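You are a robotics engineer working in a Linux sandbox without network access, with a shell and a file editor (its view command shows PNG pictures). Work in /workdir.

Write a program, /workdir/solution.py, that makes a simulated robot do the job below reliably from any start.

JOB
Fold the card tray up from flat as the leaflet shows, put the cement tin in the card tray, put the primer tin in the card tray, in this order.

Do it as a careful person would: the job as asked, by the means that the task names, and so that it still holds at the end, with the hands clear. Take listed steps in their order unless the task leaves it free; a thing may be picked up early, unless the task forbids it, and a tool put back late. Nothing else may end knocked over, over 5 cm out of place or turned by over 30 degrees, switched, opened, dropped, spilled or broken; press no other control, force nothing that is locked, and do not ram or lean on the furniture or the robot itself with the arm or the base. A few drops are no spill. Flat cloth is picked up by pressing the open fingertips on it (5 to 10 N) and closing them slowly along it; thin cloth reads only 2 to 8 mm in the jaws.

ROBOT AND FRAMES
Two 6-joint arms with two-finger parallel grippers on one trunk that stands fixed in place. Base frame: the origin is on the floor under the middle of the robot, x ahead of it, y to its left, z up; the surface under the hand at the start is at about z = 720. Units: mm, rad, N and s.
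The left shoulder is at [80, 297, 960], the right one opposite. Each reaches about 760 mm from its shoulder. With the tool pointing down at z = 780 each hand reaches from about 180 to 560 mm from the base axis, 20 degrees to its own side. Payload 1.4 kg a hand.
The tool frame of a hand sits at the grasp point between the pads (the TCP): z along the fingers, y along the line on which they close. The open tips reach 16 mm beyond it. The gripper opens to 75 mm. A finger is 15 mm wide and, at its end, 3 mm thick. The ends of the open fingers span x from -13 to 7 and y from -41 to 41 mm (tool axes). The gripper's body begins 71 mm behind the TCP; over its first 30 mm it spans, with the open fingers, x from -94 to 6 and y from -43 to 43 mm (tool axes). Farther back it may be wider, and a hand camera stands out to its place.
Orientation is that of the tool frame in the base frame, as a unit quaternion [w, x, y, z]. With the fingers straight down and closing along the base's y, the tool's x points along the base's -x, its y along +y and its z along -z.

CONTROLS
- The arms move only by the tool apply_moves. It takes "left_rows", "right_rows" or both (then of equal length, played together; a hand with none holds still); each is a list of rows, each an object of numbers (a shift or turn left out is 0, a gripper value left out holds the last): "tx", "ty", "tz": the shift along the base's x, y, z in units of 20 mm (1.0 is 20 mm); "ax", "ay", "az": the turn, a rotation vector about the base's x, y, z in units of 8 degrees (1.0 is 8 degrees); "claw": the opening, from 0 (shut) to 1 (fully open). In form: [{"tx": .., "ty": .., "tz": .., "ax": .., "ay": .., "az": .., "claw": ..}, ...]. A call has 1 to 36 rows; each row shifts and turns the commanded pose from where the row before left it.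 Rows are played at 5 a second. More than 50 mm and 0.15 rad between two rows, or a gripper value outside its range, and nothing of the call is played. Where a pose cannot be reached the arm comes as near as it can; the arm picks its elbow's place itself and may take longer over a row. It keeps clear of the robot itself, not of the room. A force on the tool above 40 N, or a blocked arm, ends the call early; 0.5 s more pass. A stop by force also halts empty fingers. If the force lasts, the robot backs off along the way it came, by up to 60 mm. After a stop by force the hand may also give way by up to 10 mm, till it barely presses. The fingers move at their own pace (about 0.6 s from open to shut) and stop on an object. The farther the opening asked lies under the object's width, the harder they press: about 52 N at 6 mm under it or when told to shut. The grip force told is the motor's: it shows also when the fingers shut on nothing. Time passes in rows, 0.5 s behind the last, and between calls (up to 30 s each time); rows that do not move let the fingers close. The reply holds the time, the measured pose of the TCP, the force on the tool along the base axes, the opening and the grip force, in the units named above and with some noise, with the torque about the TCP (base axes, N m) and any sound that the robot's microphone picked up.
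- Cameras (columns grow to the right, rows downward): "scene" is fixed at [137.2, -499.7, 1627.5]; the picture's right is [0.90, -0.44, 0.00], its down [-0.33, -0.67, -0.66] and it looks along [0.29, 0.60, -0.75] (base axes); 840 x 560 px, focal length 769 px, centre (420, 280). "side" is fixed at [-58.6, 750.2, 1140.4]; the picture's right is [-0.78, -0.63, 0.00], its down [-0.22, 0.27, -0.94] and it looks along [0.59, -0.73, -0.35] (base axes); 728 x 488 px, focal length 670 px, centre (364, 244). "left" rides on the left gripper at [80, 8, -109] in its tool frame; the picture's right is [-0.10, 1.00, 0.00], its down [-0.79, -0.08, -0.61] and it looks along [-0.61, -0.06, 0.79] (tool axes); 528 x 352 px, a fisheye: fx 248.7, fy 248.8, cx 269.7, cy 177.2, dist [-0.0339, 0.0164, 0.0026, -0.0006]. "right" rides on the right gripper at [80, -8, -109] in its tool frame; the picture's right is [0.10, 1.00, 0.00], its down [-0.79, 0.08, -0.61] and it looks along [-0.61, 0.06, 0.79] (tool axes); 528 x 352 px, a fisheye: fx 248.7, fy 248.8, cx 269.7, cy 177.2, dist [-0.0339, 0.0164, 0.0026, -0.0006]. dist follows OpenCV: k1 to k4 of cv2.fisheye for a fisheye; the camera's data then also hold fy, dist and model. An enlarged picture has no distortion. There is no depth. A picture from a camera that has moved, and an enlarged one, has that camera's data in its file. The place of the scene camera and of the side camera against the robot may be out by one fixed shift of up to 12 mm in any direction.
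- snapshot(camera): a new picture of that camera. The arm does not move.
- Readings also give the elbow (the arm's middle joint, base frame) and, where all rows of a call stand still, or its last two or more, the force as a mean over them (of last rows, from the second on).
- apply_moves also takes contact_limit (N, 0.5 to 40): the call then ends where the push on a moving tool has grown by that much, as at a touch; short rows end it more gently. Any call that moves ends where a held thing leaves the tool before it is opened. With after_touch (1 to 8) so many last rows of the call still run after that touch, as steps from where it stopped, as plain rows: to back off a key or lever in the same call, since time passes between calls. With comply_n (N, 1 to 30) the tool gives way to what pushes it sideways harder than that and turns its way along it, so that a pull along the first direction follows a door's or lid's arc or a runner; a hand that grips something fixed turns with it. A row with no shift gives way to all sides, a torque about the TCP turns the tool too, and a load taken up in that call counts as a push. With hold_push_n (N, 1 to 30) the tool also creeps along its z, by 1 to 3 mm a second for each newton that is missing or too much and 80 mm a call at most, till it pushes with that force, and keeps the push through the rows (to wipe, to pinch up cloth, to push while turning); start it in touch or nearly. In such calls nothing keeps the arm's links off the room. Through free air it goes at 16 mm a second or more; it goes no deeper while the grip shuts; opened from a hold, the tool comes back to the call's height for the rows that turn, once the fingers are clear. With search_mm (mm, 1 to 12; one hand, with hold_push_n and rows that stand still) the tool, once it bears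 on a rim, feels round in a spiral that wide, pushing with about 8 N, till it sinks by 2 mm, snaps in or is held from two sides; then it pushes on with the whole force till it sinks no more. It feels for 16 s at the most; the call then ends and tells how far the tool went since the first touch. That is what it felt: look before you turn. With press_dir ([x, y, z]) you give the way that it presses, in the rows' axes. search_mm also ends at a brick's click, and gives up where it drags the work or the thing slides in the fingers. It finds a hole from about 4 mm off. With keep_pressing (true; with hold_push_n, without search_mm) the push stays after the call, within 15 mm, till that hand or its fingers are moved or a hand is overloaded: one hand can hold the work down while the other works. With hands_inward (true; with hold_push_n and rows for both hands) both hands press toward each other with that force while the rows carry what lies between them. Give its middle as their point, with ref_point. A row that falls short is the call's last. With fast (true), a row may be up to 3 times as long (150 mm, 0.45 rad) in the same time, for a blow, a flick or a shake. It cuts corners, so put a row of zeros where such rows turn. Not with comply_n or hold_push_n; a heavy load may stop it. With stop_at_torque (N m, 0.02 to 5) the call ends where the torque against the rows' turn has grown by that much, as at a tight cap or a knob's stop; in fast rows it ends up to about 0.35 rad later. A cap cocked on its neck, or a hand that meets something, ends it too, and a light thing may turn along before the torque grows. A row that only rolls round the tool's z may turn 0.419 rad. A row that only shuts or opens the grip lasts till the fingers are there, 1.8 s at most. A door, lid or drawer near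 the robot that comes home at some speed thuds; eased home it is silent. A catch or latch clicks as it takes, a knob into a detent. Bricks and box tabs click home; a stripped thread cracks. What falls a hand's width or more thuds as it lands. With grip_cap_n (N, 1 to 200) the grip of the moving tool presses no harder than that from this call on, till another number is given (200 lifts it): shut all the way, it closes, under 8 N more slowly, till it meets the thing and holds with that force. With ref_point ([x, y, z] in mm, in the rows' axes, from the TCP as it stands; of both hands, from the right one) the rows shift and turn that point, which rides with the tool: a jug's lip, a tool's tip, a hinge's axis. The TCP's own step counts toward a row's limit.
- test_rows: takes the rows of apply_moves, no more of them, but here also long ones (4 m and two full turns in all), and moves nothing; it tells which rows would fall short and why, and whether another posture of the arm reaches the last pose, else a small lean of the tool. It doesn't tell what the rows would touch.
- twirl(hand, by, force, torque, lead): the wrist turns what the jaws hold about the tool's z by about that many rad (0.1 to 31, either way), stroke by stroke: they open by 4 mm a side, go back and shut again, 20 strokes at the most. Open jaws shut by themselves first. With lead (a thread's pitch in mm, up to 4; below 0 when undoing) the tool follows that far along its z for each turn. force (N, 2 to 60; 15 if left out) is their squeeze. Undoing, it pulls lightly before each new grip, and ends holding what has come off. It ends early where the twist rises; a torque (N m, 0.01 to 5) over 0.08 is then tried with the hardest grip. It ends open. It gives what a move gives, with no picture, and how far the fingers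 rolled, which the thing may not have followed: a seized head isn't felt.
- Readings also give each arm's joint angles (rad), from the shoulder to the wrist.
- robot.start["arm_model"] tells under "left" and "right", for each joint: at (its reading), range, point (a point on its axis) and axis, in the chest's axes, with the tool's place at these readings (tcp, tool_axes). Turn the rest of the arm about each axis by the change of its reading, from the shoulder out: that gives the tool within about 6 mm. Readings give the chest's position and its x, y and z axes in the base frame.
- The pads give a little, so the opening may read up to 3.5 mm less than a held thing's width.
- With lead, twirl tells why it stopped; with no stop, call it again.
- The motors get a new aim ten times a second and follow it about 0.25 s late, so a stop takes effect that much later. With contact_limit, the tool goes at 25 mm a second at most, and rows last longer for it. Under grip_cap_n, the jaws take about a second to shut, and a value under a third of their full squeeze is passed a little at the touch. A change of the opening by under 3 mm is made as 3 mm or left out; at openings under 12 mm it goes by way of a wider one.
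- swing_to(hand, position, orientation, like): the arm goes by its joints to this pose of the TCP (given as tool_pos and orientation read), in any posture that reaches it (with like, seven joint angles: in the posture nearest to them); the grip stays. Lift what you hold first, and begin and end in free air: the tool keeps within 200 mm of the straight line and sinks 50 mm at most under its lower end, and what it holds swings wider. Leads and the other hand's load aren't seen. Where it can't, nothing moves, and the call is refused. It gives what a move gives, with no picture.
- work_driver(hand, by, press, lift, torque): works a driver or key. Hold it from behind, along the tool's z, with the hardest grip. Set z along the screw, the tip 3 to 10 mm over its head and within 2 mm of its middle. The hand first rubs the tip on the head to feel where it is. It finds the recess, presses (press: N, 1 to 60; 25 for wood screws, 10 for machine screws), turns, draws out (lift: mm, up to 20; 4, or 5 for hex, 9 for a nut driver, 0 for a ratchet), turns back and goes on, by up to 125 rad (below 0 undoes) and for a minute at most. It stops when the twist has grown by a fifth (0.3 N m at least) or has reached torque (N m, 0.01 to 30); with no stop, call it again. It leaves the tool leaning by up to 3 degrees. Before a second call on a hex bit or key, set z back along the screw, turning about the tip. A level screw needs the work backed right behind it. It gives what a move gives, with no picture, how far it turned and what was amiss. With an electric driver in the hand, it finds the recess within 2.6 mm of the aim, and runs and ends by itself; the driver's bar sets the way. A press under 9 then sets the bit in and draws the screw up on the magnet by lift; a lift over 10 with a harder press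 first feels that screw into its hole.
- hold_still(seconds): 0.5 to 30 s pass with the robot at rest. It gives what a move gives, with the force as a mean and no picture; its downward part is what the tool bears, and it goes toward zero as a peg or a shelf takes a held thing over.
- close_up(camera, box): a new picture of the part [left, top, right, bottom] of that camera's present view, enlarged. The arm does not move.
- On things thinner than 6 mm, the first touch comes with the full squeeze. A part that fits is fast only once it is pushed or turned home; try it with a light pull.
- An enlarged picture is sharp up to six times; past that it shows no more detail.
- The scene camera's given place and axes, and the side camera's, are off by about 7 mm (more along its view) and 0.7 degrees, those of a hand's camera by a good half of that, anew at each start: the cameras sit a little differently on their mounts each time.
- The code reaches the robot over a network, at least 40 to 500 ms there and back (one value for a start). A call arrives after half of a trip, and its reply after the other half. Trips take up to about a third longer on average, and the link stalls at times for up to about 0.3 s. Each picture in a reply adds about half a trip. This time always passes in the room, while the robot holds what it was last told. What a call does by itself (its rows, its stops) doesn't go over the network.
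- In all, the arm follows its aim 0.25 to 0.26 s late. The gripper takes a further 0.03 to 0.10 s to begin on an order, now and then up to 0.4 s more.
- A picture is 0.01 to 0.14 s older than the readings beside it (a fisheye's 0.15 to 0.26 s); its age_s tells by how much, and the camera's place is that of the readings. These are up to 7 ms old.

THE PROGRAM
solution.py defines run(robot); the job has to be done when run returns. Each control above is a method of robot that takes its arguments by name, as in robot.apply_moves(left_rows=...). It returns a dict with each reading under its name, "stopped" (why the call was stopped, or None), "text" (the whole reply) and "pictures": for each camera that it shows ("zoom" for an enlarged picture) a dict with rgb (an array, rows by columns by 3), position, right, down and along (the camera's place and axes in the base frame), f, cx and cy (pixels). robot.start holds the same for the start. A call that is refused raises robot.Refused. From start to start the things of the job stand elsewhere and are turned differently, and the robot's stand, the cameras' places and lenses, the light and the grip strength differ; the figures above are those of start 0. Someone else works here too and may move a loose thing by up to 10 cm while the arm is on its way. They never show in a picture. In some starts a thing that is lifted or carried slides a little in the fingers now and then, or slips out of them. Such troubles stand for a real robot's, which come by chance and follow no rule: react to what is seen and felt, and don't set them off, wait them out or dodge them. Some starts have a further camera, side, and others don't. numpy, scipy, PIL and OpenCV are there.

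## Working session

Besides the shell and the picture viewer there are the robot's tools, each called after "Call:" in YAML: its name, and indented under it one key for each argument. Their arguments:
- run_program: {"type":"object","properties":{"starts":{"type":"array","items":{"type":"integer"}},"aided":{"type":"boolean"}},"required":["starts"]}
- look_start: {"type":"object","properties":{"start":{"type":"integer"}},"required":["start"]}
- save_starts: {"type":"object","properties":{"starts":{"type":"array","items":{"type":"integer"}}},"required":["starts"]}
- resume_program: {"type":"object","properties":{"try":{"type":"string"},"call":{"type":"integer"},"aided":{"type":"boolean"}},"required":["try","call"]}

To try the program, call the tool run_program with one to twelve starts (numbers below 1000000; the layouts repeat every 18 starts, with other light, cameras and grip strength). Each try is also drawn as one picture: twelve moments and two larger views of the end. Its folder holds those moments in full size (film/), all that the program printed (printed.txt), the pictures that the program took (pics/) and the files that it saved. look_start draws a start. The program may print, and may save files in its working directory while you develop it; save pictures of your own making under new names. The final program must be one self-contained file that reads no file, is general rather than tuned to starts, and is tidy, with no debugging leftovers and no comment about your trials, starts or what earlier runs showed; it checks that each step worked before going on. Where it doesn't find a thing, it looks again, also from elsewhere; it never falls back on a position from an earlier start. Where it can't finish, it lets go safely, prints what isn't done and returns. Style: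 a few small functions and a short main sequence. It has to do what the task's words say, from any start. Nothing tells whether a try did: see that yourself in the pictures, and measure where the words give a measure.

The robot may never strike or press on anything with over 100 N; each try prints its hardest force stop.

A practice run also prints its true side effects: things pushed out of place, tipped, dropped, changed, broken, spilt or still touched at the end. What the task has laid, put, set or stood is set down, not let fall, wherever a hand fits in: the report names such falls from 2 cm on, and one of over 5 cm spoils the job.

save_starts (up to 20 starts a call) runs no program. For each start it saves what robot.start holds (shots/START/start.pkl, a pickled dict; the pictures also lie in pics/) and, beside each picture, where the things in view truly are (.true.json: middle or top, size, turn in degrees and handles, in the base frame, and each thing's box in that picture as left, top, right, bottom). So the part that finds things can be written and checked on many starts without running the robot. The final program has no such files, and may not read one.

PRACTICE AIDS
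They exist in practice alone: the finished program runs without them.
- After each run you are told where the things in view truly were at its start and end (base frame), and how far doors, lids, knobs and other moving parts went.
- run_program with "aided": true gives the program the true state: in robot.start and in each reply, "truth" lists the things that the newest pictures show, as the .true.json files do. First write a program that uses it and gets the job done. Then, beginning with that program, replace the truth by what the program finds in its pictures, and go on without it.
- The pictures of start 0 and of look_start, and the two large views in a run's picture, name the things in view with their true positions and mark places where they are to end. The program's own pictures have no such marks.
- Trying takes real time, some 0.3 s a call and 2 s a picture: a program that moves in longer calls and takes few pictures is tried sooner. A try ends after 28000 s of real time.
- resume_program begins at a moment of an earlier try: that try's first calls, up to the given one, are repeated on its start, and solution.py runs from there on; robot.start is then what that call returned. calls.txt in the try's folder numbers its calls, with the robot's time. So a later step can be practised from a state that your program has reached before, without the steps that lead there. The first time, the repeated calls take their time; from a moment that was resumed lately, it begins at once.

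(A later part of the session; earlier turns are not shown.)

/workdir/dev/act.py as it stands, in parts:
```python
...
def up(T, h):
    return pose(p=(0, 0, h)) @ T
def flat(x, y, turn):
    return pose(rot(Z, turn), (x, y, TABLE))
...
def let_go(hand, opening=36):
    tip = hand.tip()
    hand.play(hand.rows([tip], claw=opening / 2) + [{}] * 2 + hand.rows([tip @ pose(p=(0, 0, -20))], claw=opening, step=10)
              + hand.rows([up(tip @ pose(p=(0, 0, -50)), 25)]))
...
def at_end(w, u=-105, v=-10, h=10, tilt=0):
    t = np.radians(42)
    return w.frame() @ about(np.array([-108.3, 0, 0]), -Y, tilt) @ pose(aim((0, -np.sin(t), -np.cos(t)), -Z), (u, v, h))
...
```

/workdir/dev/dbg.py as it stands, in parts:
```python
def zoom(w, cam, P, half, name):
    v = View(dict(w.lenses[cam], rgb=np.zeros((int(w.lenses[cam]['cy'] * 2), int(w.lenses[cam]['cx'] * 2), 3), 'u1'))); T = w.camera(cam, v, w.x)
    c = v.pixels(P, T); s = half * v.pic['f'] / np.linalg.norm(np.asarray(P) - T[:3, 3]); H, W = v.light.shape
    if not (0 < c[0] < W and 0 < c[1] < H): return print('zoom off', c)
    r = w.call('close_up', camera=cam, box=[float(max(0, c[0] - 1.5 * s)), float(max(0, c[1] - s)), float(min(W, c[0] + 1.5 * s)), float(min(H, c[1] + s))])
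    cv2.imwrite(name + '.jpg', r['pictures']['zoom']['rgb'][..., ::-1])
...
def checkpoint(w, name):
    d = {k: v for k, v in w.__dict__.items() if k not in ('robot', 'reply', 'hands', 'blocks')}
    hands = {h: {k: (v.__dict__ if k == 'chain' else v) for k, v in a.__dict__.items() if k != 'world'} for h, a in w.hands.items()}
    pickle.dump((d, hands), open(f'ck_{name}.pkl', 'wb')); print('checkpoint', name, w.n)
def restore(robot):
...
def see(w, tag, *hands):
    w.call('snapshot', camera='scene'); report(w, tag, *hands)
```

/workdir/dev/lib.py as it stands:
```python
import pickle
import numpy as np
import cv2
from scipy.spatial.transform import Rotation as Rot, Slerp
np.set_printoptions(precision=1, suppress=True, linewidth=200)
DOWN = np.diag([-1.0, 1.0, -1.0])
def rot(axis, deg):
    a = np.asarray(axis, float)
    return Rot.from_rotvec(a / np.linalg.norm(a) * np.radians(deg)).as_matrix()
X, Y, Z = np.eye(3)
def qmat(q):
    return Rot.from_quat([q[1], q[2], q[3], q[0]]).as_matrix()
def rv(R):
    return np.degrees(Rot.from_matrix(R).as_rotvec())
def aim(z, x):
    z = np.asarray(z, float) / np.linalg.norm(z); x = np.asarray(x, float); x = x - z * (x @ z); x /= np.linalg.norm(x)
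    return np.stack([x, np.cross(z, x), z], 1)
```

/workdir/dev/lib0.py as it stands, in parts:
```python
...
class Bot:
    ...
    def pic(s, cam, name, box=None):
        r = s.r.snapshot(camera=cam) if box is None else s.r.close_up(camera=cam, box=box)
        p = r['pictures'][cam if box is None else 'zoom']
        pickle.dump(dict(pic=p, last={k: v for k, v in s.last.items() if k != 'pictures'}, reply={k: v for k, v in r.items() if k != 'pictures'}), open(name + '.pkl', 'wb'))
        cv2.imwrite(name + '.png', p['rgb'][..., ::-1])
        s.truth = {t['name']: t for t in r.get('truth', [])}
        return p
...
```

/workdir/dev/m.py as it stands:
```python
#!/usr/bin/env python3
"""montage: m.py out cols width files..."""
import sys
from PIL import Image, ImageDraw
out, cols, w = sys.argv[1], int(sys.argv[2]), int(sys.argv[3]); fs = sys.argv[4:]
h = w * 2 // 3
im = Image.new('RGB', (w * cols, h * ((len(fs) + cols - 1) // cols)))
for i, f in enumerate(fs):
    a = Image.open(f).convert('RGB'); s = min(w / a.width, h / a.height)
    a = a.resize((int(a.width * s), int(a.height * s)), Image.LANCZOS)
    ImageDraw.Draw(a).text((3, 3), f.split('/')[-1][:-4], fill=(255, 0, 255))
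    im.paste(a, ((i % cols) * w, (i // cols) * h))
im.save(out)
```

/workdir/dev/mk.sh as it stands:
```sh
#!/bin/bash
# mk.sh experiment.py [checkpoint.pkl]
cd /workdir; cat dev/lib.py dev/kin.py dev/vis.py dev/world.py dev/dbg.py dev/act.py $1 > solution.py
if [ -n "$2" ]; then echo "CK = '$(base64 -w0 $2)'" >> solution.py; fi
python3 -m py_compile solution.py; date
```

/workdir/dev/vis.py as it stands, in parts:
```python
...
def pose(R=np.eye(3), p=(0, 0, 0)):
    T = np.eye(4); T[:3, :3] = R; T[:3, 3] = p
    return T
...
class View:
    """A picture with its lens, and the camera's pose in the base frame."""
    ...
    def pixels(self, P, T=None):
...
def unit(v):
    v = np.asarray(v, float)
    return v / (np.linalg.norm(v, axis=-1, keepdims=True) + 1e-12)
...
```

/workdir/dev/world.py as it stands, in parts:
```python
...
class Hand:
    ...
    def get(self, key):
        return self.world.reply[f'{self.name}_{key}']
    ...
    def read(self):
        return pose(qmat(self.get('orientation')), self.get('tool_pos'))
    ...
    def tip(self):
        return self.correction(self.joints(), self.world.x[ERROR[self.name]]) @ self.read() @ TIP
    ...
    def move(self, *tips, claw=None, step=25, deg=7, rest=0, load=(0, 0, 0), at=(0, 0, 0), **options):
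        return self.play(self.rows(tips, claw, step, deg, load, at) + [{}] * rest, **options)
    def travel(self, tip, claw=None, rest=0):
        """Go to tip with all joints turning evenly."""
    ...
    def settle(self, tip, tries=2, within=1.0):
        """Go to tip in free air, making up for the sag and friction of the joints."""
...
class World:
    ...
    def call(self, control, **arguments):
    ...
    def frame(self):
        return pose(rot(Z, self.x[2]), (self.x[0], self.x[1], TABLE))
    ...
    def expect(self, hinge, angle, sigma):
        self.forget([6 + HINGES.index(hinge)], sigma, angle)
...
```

View /tmp/a.jpg

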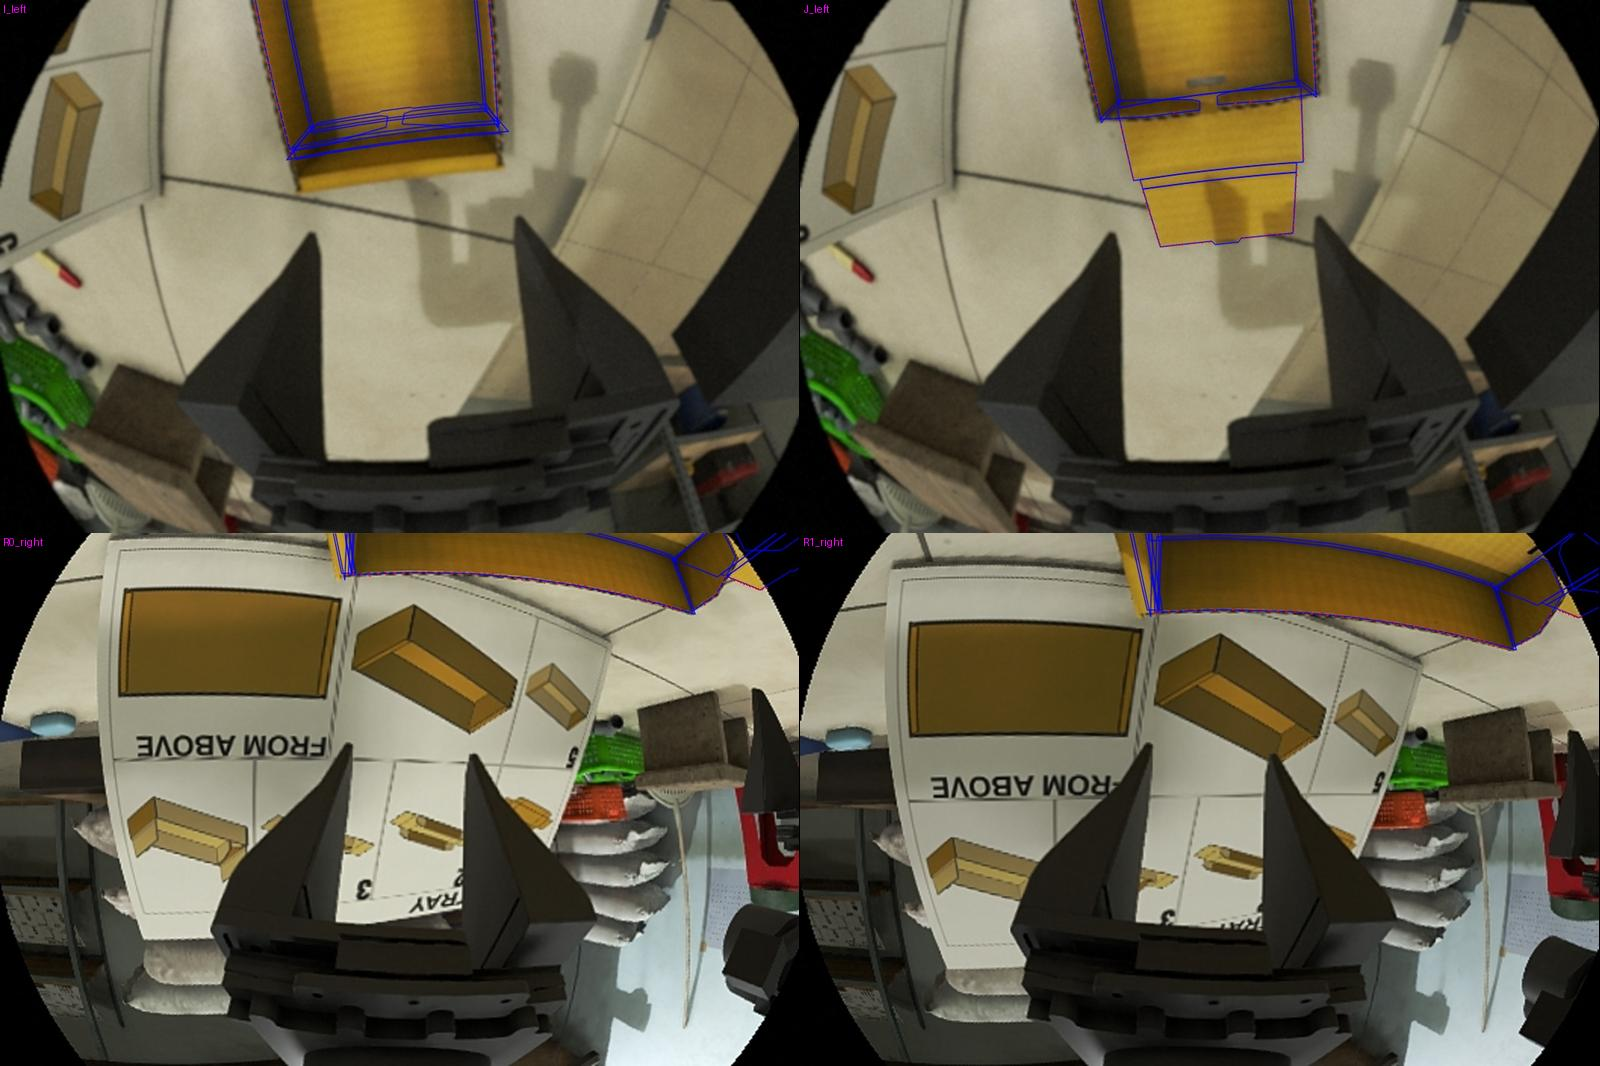

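```bash
cd /workdir; ls runs/043_start0 | tr '\n' ' '; ls runs/043_start0/pics | head -8; grep -h -E "edge|dragged|STOP|NOTE|held" runs/043_start*/printed.txt; python3 dev/m.py /tmp/a.jpg 2 800 runs/043_start0/ear-1-1_left.jpg runs/043_start0/ear-11_left.jpg runs/043_start0/pinch0_left.jpg runs/043_start0/pinch1_left.jpg
```

```text
A_left.jpg B_left.jpg calls.txt ck_A.pkl ck_B.pkl ck_ears.pkl drag_left.jpg ear-1-1_left.jpg ear-11_left.jpg ear1-1_left.jpg ear11_left.jpg film film.png log.txt pics pinch0_left.jpg pinch1_left.jpg printed.txt solution.py 000_left.json
000_left.png
000_right.json
000_right.png
000_scene.json
000_scene.png
000_side.json
000_side.png
edge [341.1 236.9 720. ] 1.2978175 [534.1 236.9  81.8]
dragged [383.7 481.8  90.3] goal [330.2 565.1]
dragged [383.8 480.7  90.2] goal [377.7 492.4]
held [73.8 19.   1.3] 2.2 51.9
held [71.9 14.9  1. ] 2.2 52.0
edge [244.7  90.2 720. ] 0.9518102 [443.7  89.3  95.8]
dragged [292.8 476.3  90.1] goal [231.7 616.7]
dragged [289.4 475.7  91. ] goal [282.8 489.1]
dragged [290.5 479.1  91. ] goal [284.6 483.2]
dragged [289.9 481.5  91.4] goal [286.2 481.1]
dragged [295.  482.1  90.3] goal [286.9 480.1]
held [75.5 19.8  0.4] 2.2 56.5
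held [75.  21.   2.4] 2.2 56.7
edge [249.1 289.6 720. ] 0.7013334 [391.1 290.2  64.4]
dragged [296.6 486.5  89.8] goal [256.1 546.4]
dragged [288.9 477.   88.6] goal [289.1 478.2]
dragged [288.  483.   88.6] goal [291.2 480. ]
dragged [290.9 476.5  88.6] goal [290.8 479.6]
dragged [298.5 481.1  88.7] goal [291.2 480. ]
held [74.5 22.9  0.4] 2.2 52.9
held [70.7 18.6  2.9] 2.2 53.2
```

View /tmp/a.jpg

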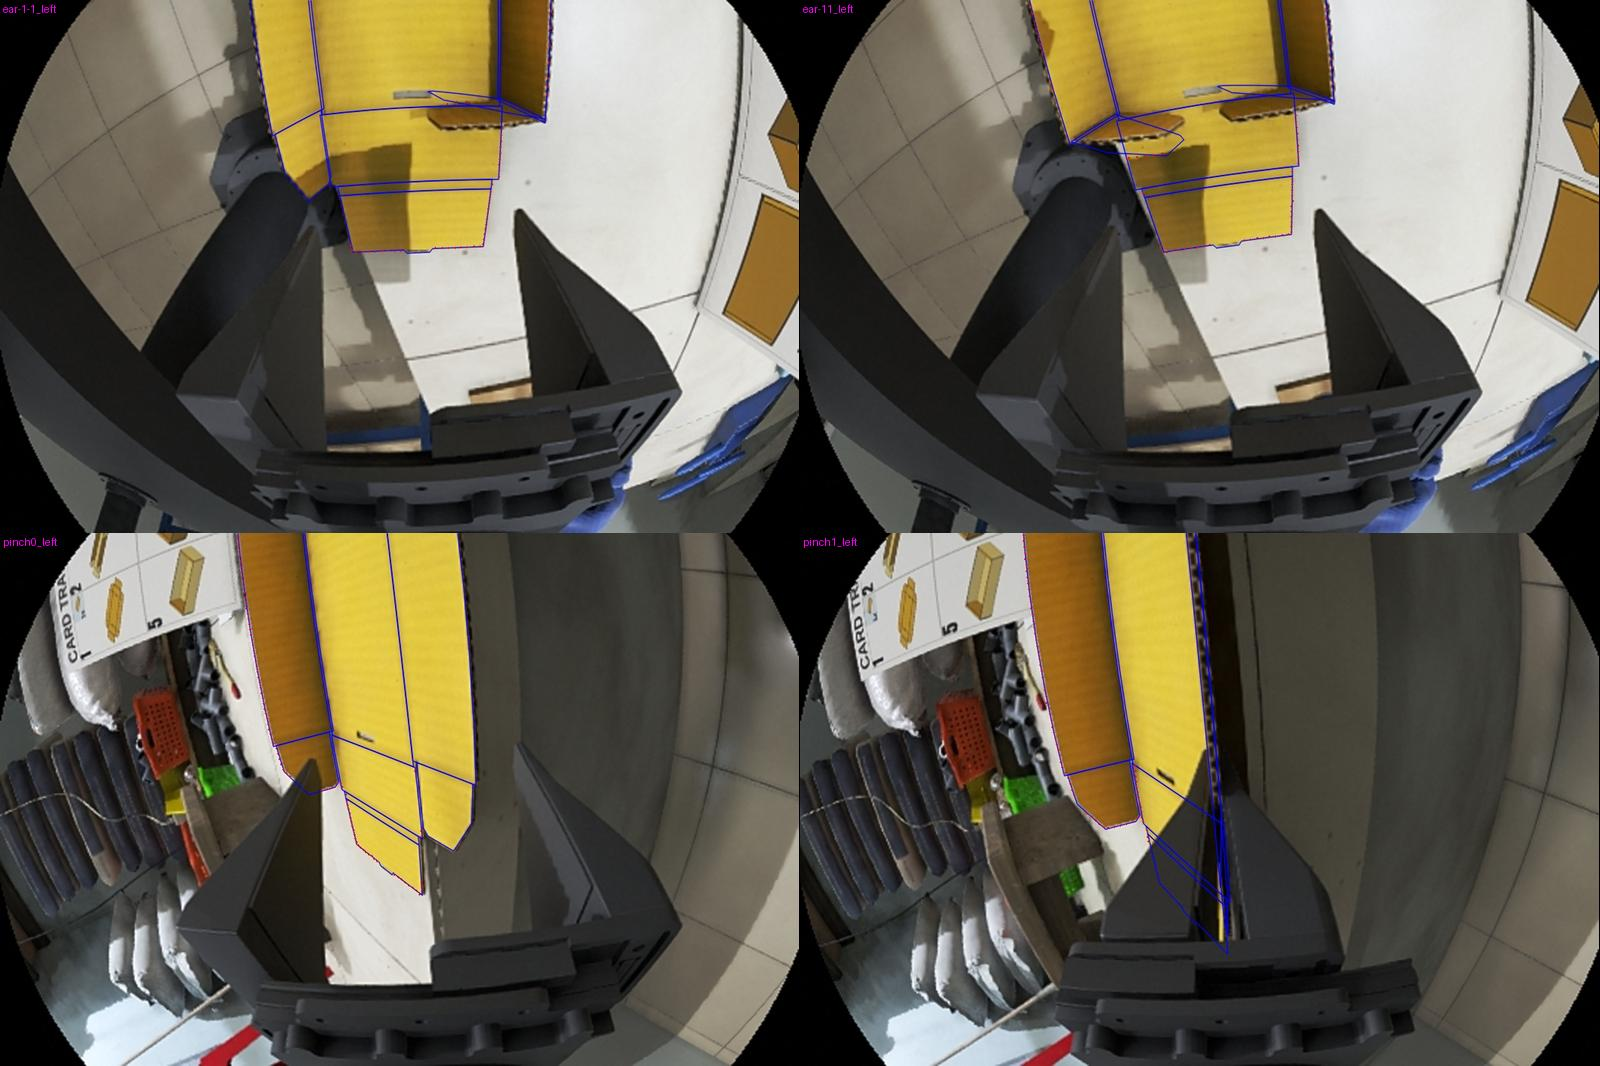

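```bash
cd /workdir; cat > dev/t_tin0.py <<'EOF'
import json,cv2,numpy as np
tiles=[]
for s in range(18):
    row=[]
    for cam in ('scene','right'):
        t=json.load(open(f'shots/{s}/pics/000_{cam}.true.json')); t=t if isinstance(t,list) else t.get('things',t)
        im=cv2.imread(f'shots/{s}/pics/000_{cam}.png')
        b=[a['box'] for a in t if a['name'] in('cement tin','primer tin')]
        if not b: row.append(np.zeros((170,170,3),'u1')); continue
        b=np.array(b); c=(b[:,:2].min(0)+b[:,2:].max(0))/2; h=80 if cam=='scene' else 70
        row.append(cv2.resize(cv2.getRectSubPix(im,(2*h,2*h),tuple(map(float,c))),(170,170),interpolation=cv2.INTER_CUBIC))
    tiles.append(np.vstack(row))
cv2.imwrite('/tmp/a.jpg',np.vstack([np.hstack(tiles[:9]),np.hstack(tiles[9:])]))
t=json.load(open('shots/0/pics/000_scene.true.json')); t=t if isinstance(t,list) else t.get('things',t)
print([a for a in t if 'tin' in a['name']])
EOF
python3 dev/t_tin0.py; ls shots/0/pics
```

```text
000_left.json
000_left.png
000_left.true.json
000_right.json
000_right.png
000_right.true.json
000_scene.json
000_scene.png
000_scene.true.json
000_side.json
000_side.png
000_side.true.jsonTraceback (most recent call last):
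  File "/workdir/dev/t_tin0.py", line 8, in <module>
    b=[a['box'] for a in t if a['name'] in('cement tin','primer tin')]
       ~^^^^^^^
KeyError: 'box'
```

View /tmp/a.jpg

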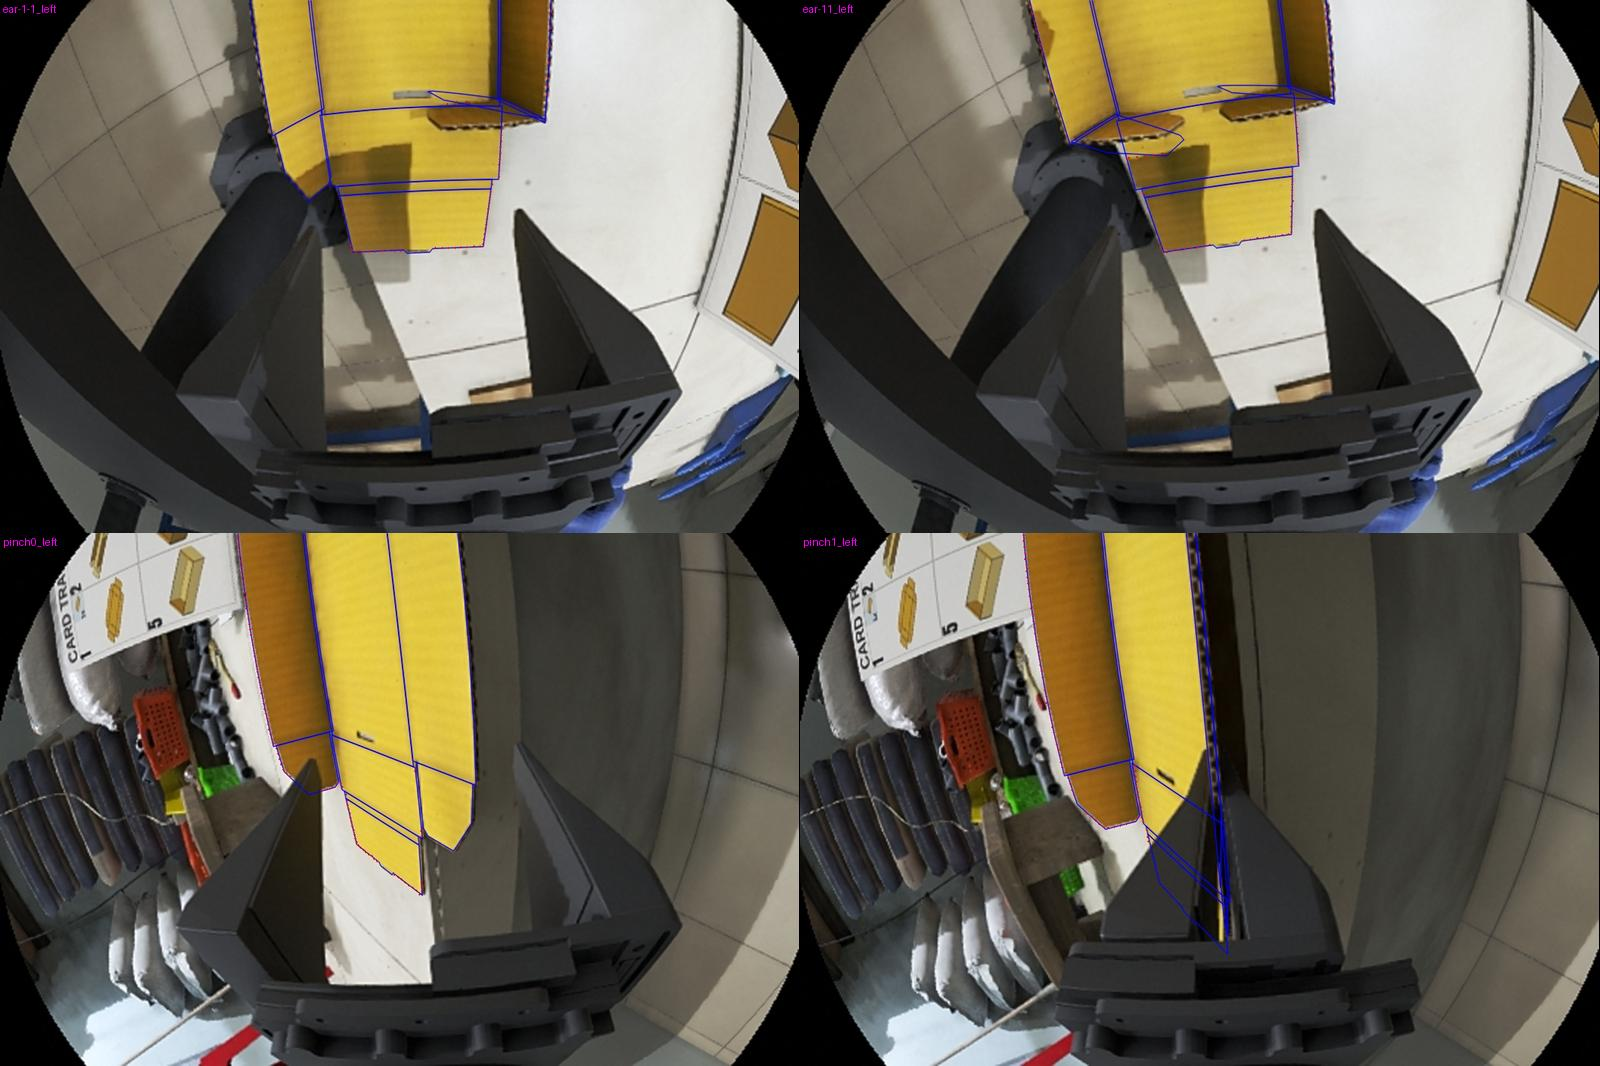

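```bash
cd /workdir; python3 - <<'EOF'
import json
t=json.load(open('shots/0/pics/000_scene.true.json')); t=t if isinstance(t,list) else t.get('things',t)
a=[a for a in t if 'tin' in a['name']]
print(a)
k=[k for k in a[0] if 'box' in k or 'pix' in k][0]
s=open('dev/t_tin0.py').read().replace("a['box']",f"a['{k}']").replace("print([a for a in t if 'tin' in a['name']])","")
open('dev/t_tin0.py','w').write(s)
EOF
python3 dev/t_tin0.py && echo ok
```

```text
[{'name': 'cement tin', 'centre': [449.0, -167.0, 764.0], 'size': [52.0, 52.0, 70.0], 'yaw': 1.0, 'tilt': 0, 'foot_top_z': [729.0, 799.0], 'box': [514, 470, 561, 513]}, {'name': 'primer tin', 'centre': [446.0, -67.0, 764.0], 'size': [52.0, 52.0, 70.0], 'yaw': 1.0, 'tilt': 0, 'foot_top_z': [729.0, 799.0], 'box': [472, 406, 516, 464]}]Traceback (most recent call last):
  File "/workdir/dev/t_tin0.py", line 8, in <module>
    b=[a['box'] for a in t if a['name'] in('cement tin','primer tin')]
       ~^^^^^^^
KeyError: 'box'
```

```bash
cd /workdir; sed -i "s/if a\['name'\] in('cement tin','primer tin')\]/if a['name'] in('cement tin','primer tin') and 'box' in a]/" dev/t_tin0.py; python3 dev/t_tin0.py && echo ok
```

```text
ok
```

View /tmp/a.jpg

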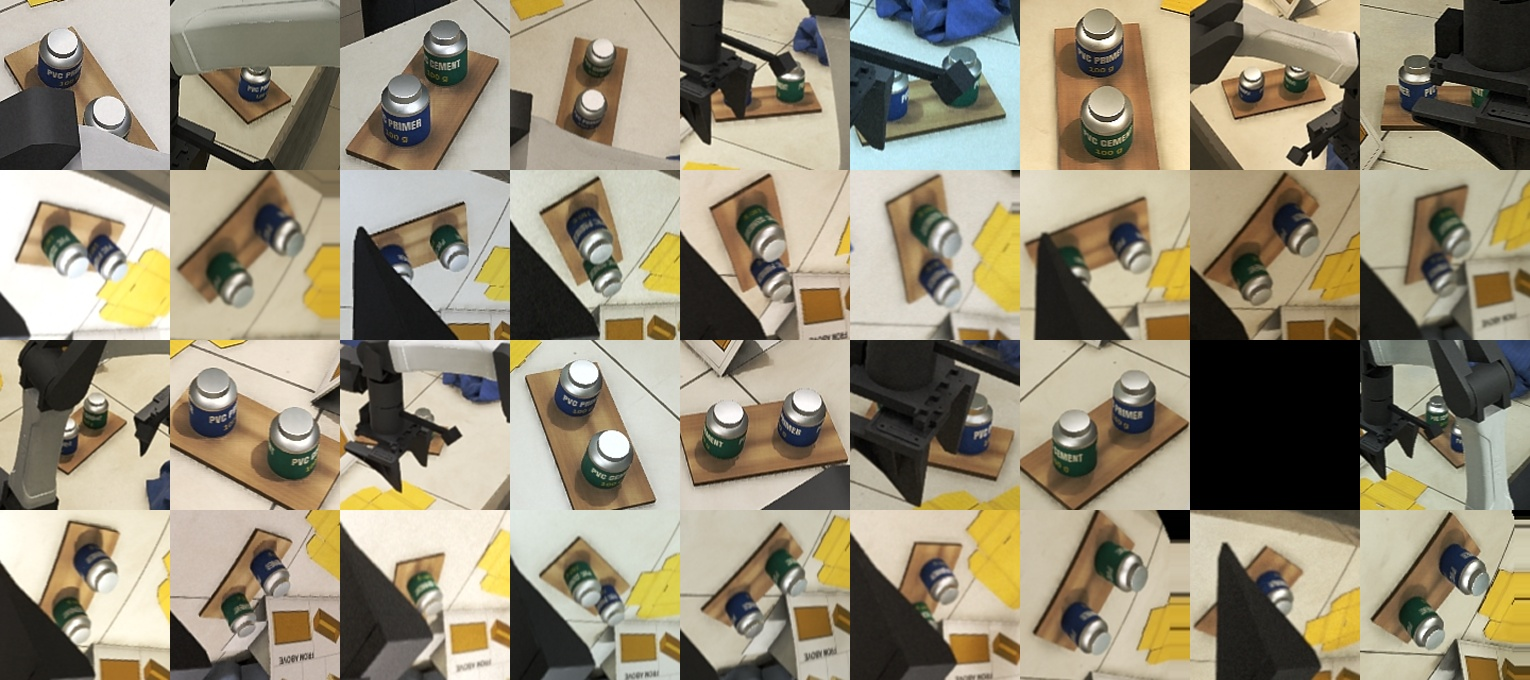

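```bash
cd /workdir; head -12 runs/044_start17/log.txt | cut -c1-190
cat > dev/e29.py <<'EOF'
def run(robot):
    w = restore(robot); L, R = w.hands['left'], w.hands['right']
    for n, a in (('outer', 90), ('top', 83), ('inner', 96)): w.expect((n, 1), a, 1)
    def top(h): return w.frame() @ pose(aim(-Z, -X), (103, 0, h))
    L.travel(top(75), claw=30); L.settle(top(57), tries=1)
    L.move(top(51), load=(0, 0, -13), step=6, rest=2)
    L.move(top(55), top(100)); L.move(pose(DOWN, (330, 450, 920)))
    grip = np.linalg.inv(w.frame()) @ at_end(w, -105, -12, 14)
    R.move(w.frame() @ grip, rest=1); R.move(flat(400, 200, 110) @ grip, step=12, rest=1); w.x[:3] = 400, 200, 110; see(w, 'moved', R)
    let_go(R, 30); see(w, 'free', R); R.move(up(R.tip(), 60)); checkpoint(w, 'tray')
    R.travel(pose(DOWN, (330, -150, 930)), claw=75, rest=2); w.call('snapshot', camera='right'); w.call('snapshot', camera='scene')
    tin = np.array([475, -132, 729.0]); az = unit(tin - (60, -300, 729))
    t = np.radians(40); T = pose(aim(az * np.sin(t) - Z * np.cos(t), -Z), tin + 35 * Z)
    R.travel(T @ pose(p=(0, 0, -130)), rest=2); w.call('snapshot', camera='right')
    R.move(T @ pose(p=(0, 0, -65)), rest=2); w.call('snapshot', camera='right')
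    zoom(w, 'scene', tin + 35 * Z, 60, 'z0'); zoom(w, 'right', tin + 35 * Z, 60, 'z1'); zoom(w, 'side', tin + 35 * Z, 160, 'z2')
    r = robot.test_rows(right_rows=[dict(tx=-12)]); print({k: v for k, v in r.items() if 'left' not in k and 'right' not in k})
EOF
dev/mk.sh dev/e29.py runs/044_start17/ck_end2.pkl
```

```text
225 l 15 [  9.7   2.5 -16.3   2.4   0.5  89.8] [30] {} -> [380.7 365.2 793.7] [ -1.  -0. -57.] F [3. 1. 0.] o 28.9 0.1 
226 l 3 [  0.2   0.1 -18.2   0.    0.    0. ] [] {} -> [381.5 365.8 778.1] [ -0.   0. -57.] F [ 1.  1. -0.] o 28.9 0.0 
227 l 2 [-0.6 -0.3 -1.2 -0.1 -0.1  0.3] [] {} -> [381.2 365.3 777.4] [  0.   0. -57.] F [ 1. -0.  1.] o 28.9 0.1 
228 l 7 [-14.5   1.4 -19.7   1.    3.3  -0.1] [] {} -> [374.8 366.7 768.5] [ -1.   0. -57.] F [-0. -0.  8.] o 28.9 0.1 
230 l 6 [-15.1   1.2 -12.6   1.    3.3  -0.2] [] {} -> [374.5 366.7 767.4] [ -2.   0. -57.] F [-2.  1. 15.] o 28.9 0.0 
232 l 4 [29.1 -2.8 75.6 -2.  -6.7  0.3] [] {} -> [379.3 365.2 816.4] [ -0.  -0. -57.] F [ 0. -0. -2.] o 28.9 0.2 
234 r 11 [  0.3  25.2 116.1   9.6  -6.2  -2.2] [15, 30] {} -> [462.9 201.5 836.9] [ 40.  17. -37.] F [ 4.  3. -0.] o 30.2 0.1 
235 r 20 [ -43.5 -311.2  146.2   -4.4   42.2  -15.6] [] {} -> [ 411.8 -115.3  978.9] [  9.   3. -57.] F [4. 3. 1.] o 30.2 0.0 
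237 l 3 [-8.7 25.1  0.1 -0.1 -0.   0. ] [75] {} -> [370.7 390.5 817.1] [ -0.   0. -57.] F [-0. -1. -1.] o 74.9 0.1 
239 l 7 [   6.7 -135.1  -16.4   -0.1    2.3    2.1] [40] {} -> [375.3 253.2 801.5] [ -3.  -1. -57.] F [-3.  0. -0.] o 40.0 0.1 
241 l 4 [ -4.   -0.9 -58.    0.3  -0.8  -0.1] [] {} -> [372.3 252.3 749. ] [ -1.  -1. -57.] F [-1.  0.  2.] o 40.0 0.0 
242 l 2 [ -0.2  -0.1 -10.1   0.   -0.   -0. ] [] {} -> [372.  252.4 738.5] [ -1.  -1. -57.] F [0. 0. 1.] o 40.0 0.1 
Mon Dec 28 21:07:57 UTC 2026
```

Call:
resume_program:
  try: "044_start17"
  call: 295
  aided: true

```text
start 17: the program ran to its end; ended at 498 s after 23 calls; force stops 0; side effects: none; picture: runs/045_start17/film.png
truly, at the start (base frame, mm): card tray middle [421.0, 262.0, 721.0], turned -91.0 degrees; cement tin middle [475.0, -132.0, 764.0], turned 69.0 degrees; card tray inside top [425.0, 262.0, 723.0], turned -91.0 degrees; primer tin middle [382.0, -96.0, 764.0], turned 69.0 degrees; blue t-shirt middle [463.0, -406.0, 765.0], its own corners (two of the hem, then the upper outer ends) [[563.0, -450.0, 722.0], [530.0, -431.0, 721.0], [560.0, -366.0, 750.0], [560.0, -381.0, 724.0]], the middle of its top edge [405.0, -384.0, 798.0], 12% lying open; card tray front wall middle [345.0, 263.0, 721.0], turned to -0.0 degrees (shut 90.0, open 0.0); card tray right front ear middle [345.0, 136.0, 721.0], turned to 0.0 degrees (shut 90.0, open 0.0); card tray right outer wall middle [419.0, 129.0, 721.0], turned to 0.0 degrees (shut 90.0, open 0.0); card tray right wall top middle [418.0, 102.0, 721.0], turned to -0.0 degrees (shut 90.0, open 0.0); card tray left front ear middle [349.0, 390.0, 721.0], turned to 0.0 degrees (shut 90.0, open 0.0); card tray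 right inner wall middle [418.0, 75.0, 721.0], turned to -0.0 degrees (shut 90.0, open 0.0); card tray back wall middle [497.0, 260.0, 721.0], turned to -0.0 degrees (shut 90.0, open 0.0); card tray right back ear middle [493.0, 133.0, 721.0], turned to 0.0 degrees (shut 90.0, open 0.0); card tray left outer wall middle [423.0, 394.0, 721.0], turned to 0.0 degrees (shut 90.0, open 0.0); card tray left wall top middle [424.0, 421.0, 721.0], turned to -0.0 degrees (shut 90.0, open 0.0); card tray left back ear middle [497.0, 387.0, 721.0], turned to 0.0 degrees (shut 90.0, open 0.0)
truly, at the end (base frame, mm): card tray middle [426.0, 229.0, 721.0], turned -73.0 degrees; cement tin middle [475.0, -132.0, 764.0], turned 69.0 degrees; card tray inside top [430.0, 230.0, 723.0], turned -73.0 degrees; primer tin middle [382.0, -96.0, 764.0], turned 69.0 degrees; tin board middle [429.0, -114.0, 724.0], turned 69.0 degrees; card tray left wall top middle [395.0, 329.0, 769.0], turned to 91.8 degrees (shut 90.0, open 0.0); card tray left outer wall middle [394.0, 332.0, 746.0], turned to 89.4 degrees (shut 90.0, open 0.0); card tray left front ear middle [366.0, 320.0, 744.0], turned to 89.4 degrees (shut 90.0, open 0.0); card tray left inner wall middle [396.0, 326.0, 746.0], turned to 87.4 degrees (shut 90.0, open 0.0); card tray left back ear middle [423.0, 338.0, 744.0], turned to 89.4 degrees (shut 90.0, open 0.0); card tray right wall top middle [457.0, 128.0, 769.0], turned to 91.7 degrees (shut 90.0, open 0.0); card tray right outer wall middle [458.0, 125.0, 746.0], turned to 89.4 degrees (shut 90.0, open 0.0); card tray right inner wall middle [456.0, 132.0, 746.0], turned to 87.5 degrees (shut 90.0, open 0.0); card tray right back ear middle [486.0, 137.0, 744.0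], turned to 89.4 degrees (shut 90.0, open 0.0); card tray front wall middle [377.0, 213.0, 746.0], turned to 89.4 degrees (shut 90.0, open 0.0); blue t-shirt middle [463.0, -406.0, 765.0], its own corners (two of the hem, then the upper outer ends) [[563.0, -450.0, 722.0], [530.0, -431.0, 721.0], [560.0, -366.0, 750.0], [560.0, -381.0, 724.0]], the middle of its top edge [405.0, -384.0, 798.0], 12% lying open
truly, parts that move: card tray front wall turns from 90 (shut) to 0 (open) degrees: -0 at the start, -0 to 91.6 on the way, 89.4 at the end; card tray right front ear turns from 90 (shut) to 0 (open) degrees: 0 at the start, 0 to 0 on the way, 0 at the end; card tray right outer wall turns from 90 (shut) to 0 (open) degrees: 0 at the start, 0 to 90.5 on the way, 89.4 at the end; card tray right wall top turns from 90 (shut) to 0 (open) degrees: -0 at the start, -0 to 93.4 on the way, 91.7 at the end; card tray left front ear turns from 90 (shut) to 0 (open) degrees: 0 at the start, 0 to 91.6 on the way, 89.4 at the end; card tray right inner wall turns from 90 (shut) to 0 (open) degrees: -0 at the start, -0 to 97.3 on the way, 87.5 at the end; card tray back wall turns from 90 (shut) to 0 (open) degrees: -0 at the start, -0 to 91.5 on the way, 89.2 at the end; card tray right back ear turns from 90 (shut) to 0 (open) degrees: 0 at the start, 0 to 89.4 on the way, 89.4 at the end
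'size': [100.0, 200.0, 9.0], 'yaw': 69.0, 'tilt': 0, 'foot_top_z': [720.0, 729.0]}, {'name': 'card tray left wall top', 'centre': [395.0, 329.0, 769.0], 'moves': 'turns', 'axis': [0.95, 0.3, 0.0], 'pivot': [393.0, 333.0, 769.0], 'now': 91.8, 'shut_open': [90.0, 0.0]}, {'name': 'card tray left outer wall', 'centre': [394.0, 332.0, 746.0], 'moves': 'turns', 'axis': [0.95, 0.3, 0.0], 'pivot': [394.0, 332.0, 721.0], 'now': 89.4, 'shut_open': [90.0, 0.0]}, {'name': 'card tray left front ear', 'centre': [366.0, 320.0, 744.0], 'handles': [[383.0, 326.0, 741.0]], 'moves': 'turns', 'axis': [0.01, 0.0, -1.0], 'pivot': [345.0, 314.0, 746.0], 'now': 89.4, 'shut_open': [90.0, 0.0]}, {'name': 'card tray left inner wall', 'centre': [396.0, 326.0, 746.0], 'handles': [[396.0, 325.0, 730.0]], 'moves': 'turns', 'axis': [0.95, 0.3, 0.0], 'pivot': [395.0, 326.0, 769.0], 'now': 87.4, 'shut_open': [90.0, 0.0]}, {'name': 'card tray left back ear', 'centre': [423.0, 338.0, 744.0], 'handles': [[406.0, 333.0, 741.0]], 'moves': 'turns', 'axis': [0.01, 0.0, 1.0], 'pivot': [444.0, 344.0, 746.0], 'now': 89.4, 'shut_open': [90.0, 0.0]}, {'name': 'card tray right wall top', 'centre': [457.0, 128.0, 769.0], 'moves': 'turns', 'axis': [-0.95, -0.3, 0.0], 'pivot': [458.0, 125.0, 769.0], 'now': 91.7, 'shut_open': [90.0, 0.0]}, {'name': 'card tray right outer wall', 'centre': [458.0, 125.0, 746.0], 'moves': 'turns', 'axis': [-0.95, -0.3, 0.0], 'pivot': [458.0, 125.0, 721.0], 'now': 89.4, 'shut_open': [90.0, 0.0]}, {'name': 'card tray right inner wall', 'centre': [456.0, 132.0, 746.0], 'handles': [[456.0, 132.0, 730.0]], 'moves': 'turns', 'axis': [-0.95, -0.3, 0.0], 'pivot': [456.0, 131.0, 769.0], 'now': 87.5, 'shut_open': [90.0, 0.0]}, {'name': 'card tray right back ear', 'centre': [486.0, 137.0, 744.0], 'handles':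 [[469.0, 132.0, 741.0]], 'moves': 'turns', 'axis': [-0.01, 0.0, -1.0], 'pivot': [507.0, 144.0, 746.0], 'now': 89.4, 'shut_open': [90.0, 0.0]}, {'name': 'card tray front wall', 'centre': [377.0, 213.0, 746.0], 'moves': 'turns', 'axis': [-0.3, 0.95, 0.0], 'pivot': [377.0, 213.0, 721.0], 'now': 89.4, 'shut_open': [90.0, 0.0]}, {'name': 'blue t-shirt', 'centre': [463.0, -406.0, 765.0], 'corners': [[544.0, -311.0, 725.0], [418.0, -288.0, 730.0], [376.0, -491.0, 788.0], [558.0, -509.0, 735.0]], 'top_z': 861.0, 'own_corners': [[563.0, -450.0, 722.0], [530.0, -431.0, 721.0], [560.0, -366.0, 750.0], [560.0, -381.0, 724.0]], 'lies_open': 0.12, 'neck': [405.0, -384.0, 798.0]}], 'pictures': {}}
```

```bash
cd /workdir; cut -c1-500 runs/045_start17/printed.txt; cat runs/045_start17/log.txt | cut -c1-190| sed -n 6,14p; ls runs/045_start17/pics | grep png | tr '\n' ' '; cd runs/045_start17; python3 ../../dev/m.py /tmp/a.jpg 3 528 $(ls pics/*_right.png | tail -3) z0.jpg z1.jpg z2.jpg
```

```text
moved [423 227 772] -71.0 t9 bw=89 fw=89 lbe=89 lfe=89 liw=87 low=89 lwt=91 riw=87 row=89 rwt=92 | r [-85.9 -49.9  59.9] z[  2. -44. -37.] F[ 4.  4. -2.] o8.8
free [426 229 721] -73.0 t0 bw=89 fw=89 lbe=89 lfe=89 liw=87 low=89 lwt=91 riw=87 row=89 rwt=91 | r [-67.  -53.3 170.3] z[  4. -49. -29.] F[ 2.  1. -1.] o29.9
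checkpoint tray 307
{'stopped': None, 'text': 'every row is in reach', 'every row is in reach': '', 'truth': [{'name': 'card tray', 'centre': [426.0, 229.0, 721.0], 'size': [216.0, 103.0, 3.0], 'yaw': -73.0, 'tilt': 0, 'foot_top_z': [720.0, 723.0]}, {'name': 'cement tin', 'centre': [475.0, -132.0, 764.0], 'size': [52.0, 52.0, 70.0], 'yaw': 69.0, 'tilt': 0, 'foot_top_z': [729.0, 799.0]}, {'name': 'card tray inside', 'top': [430.0, 230.0, 723.0], 'size': [172.0, 76.0], 'yaw': -73.0}, {'name': 'primer tin', 'centre': 
301 l 16 [ -54.    93.3  102.    -3.8   -1.5 -111.5] [] {} -> [327.9 450.4 915.5] [ -0.  -0. -57.] F [-1. -1. -1.] o 28.9 0.0 
302 r 4 [29.9 30.8 52.7 10.3 -6.7 -1. ] [] {} -> [495.3 192.3 774.6] [ 40.  18. -37.] F [-0. -1. -1.] o 8.8 39.9 
303 r 7 [-22.  -58.3  -0.3   0.    0.   -1.5] [] {} -> [476.3 136.3 779.9] [ 40.  17. -37.] F [ 4.  4. -2.] o 8.8 39.6 
305 r 10 [ -7.4  15.  101.    6.8  -5.7  -1.6] [15, 30] {} -> [473.  155.3 890.3] [ 45.  20. -29.] F [ 2.  1. -1.] o 29.9 0.0 
307 r 5 [ 30.9  32.7 110.6   8.2  -6.6  -1.6] [] {} -> [ 503.6  186.7 1007. ] [ 48.  23. -21.] F [-3. -5. -2.] o 29.9 0.2 
308 r 15 [-133.1 -298.7  -10.2  -18.5   55.9  -13.9] [75] {} -> [ 364.7 -117.1  980.5] [  9.   2. -57.] F [ 1.  0. -0.] o 74.6 0.0 
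311 r 16 [ 58.6 -16.8 -72.8   5.6 -40.9  19.6] [] {} -> [ 428.8 -128.5  915.9] [ 39.  18. -38.] F [1. 1. 0.] o 74.6 0.0 
313 r 5 [ 38.9  15.7 -49.4   0.    0.   -0. ] [] {} -> [ 464.2 -114.4  865.9] [ 39.  18. -38.] F [-1.  0.  0.] o 74.6 0.1 
341_scene.png 350_scene.png 352_scene.png 355_right.png 356_scene.png 358_right.png 360_right.png 361_zoom.png 362_zoom.png 363_zoom.png 
```

View /tmp/a.jpg

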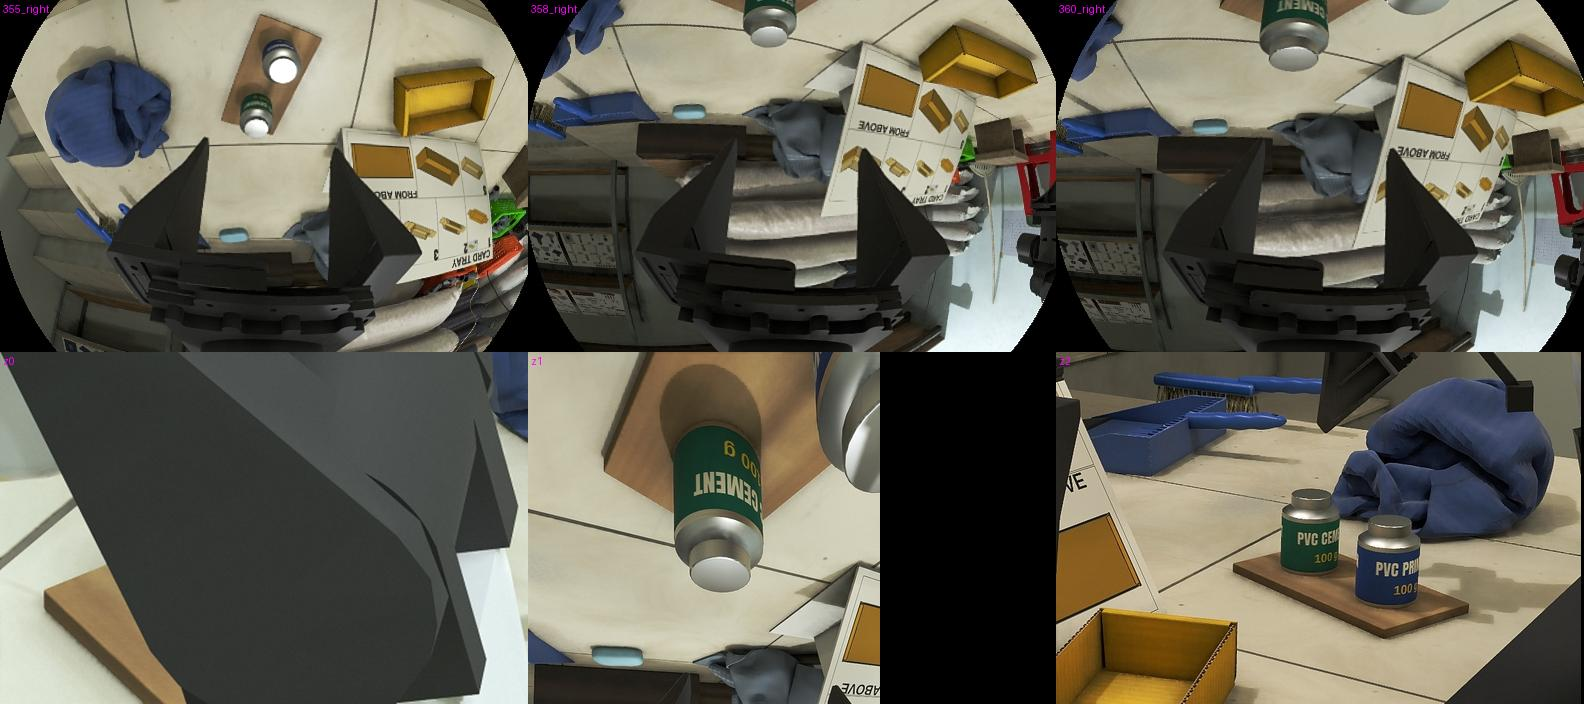

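```bash
cd /workdir
python3 - <<'EOF'
import json,cv2,numpy as np,glob
exec(open('dev/lib.py').read()+open('dev/vis.py').read())
f='runs/045_start17/pics/363_zoom'
p=json.load(open(f+'.json')); p['rgb']=cv2.imread(f+'.png')[...,::-1]
v=View(p); print(p['rgb'].shape,{k:p[k] for k in('f','cx','cy')})
c=v.pixels(np.array([382,-96,764.])); s=v.pic['f']/np.linalg.norm(np.array([382,-96,764.])-v.T[:3,3]); print(c,s, unit(np.array([382,-96,764.])-v.T[:3,3]))
im=cv2.getRectSubPix(np.ascontiguousarray(p['rgb'][...,::-1]),(170,170),tuple(map(float,c)))
cv2.imwrite('/tmp/a.png',cv2.resize(im,None,fx=4,fy=4,interpolation=cv2.INTER_CUBIC))
EOF
```

```text
(488, 728, 3) {'f': 1740.7, 'cx': 166.5, 'cy': 323.4}
[463.9 296.7] 1.6151494661246049 [ 0.4 -0.9 -0.3]
```

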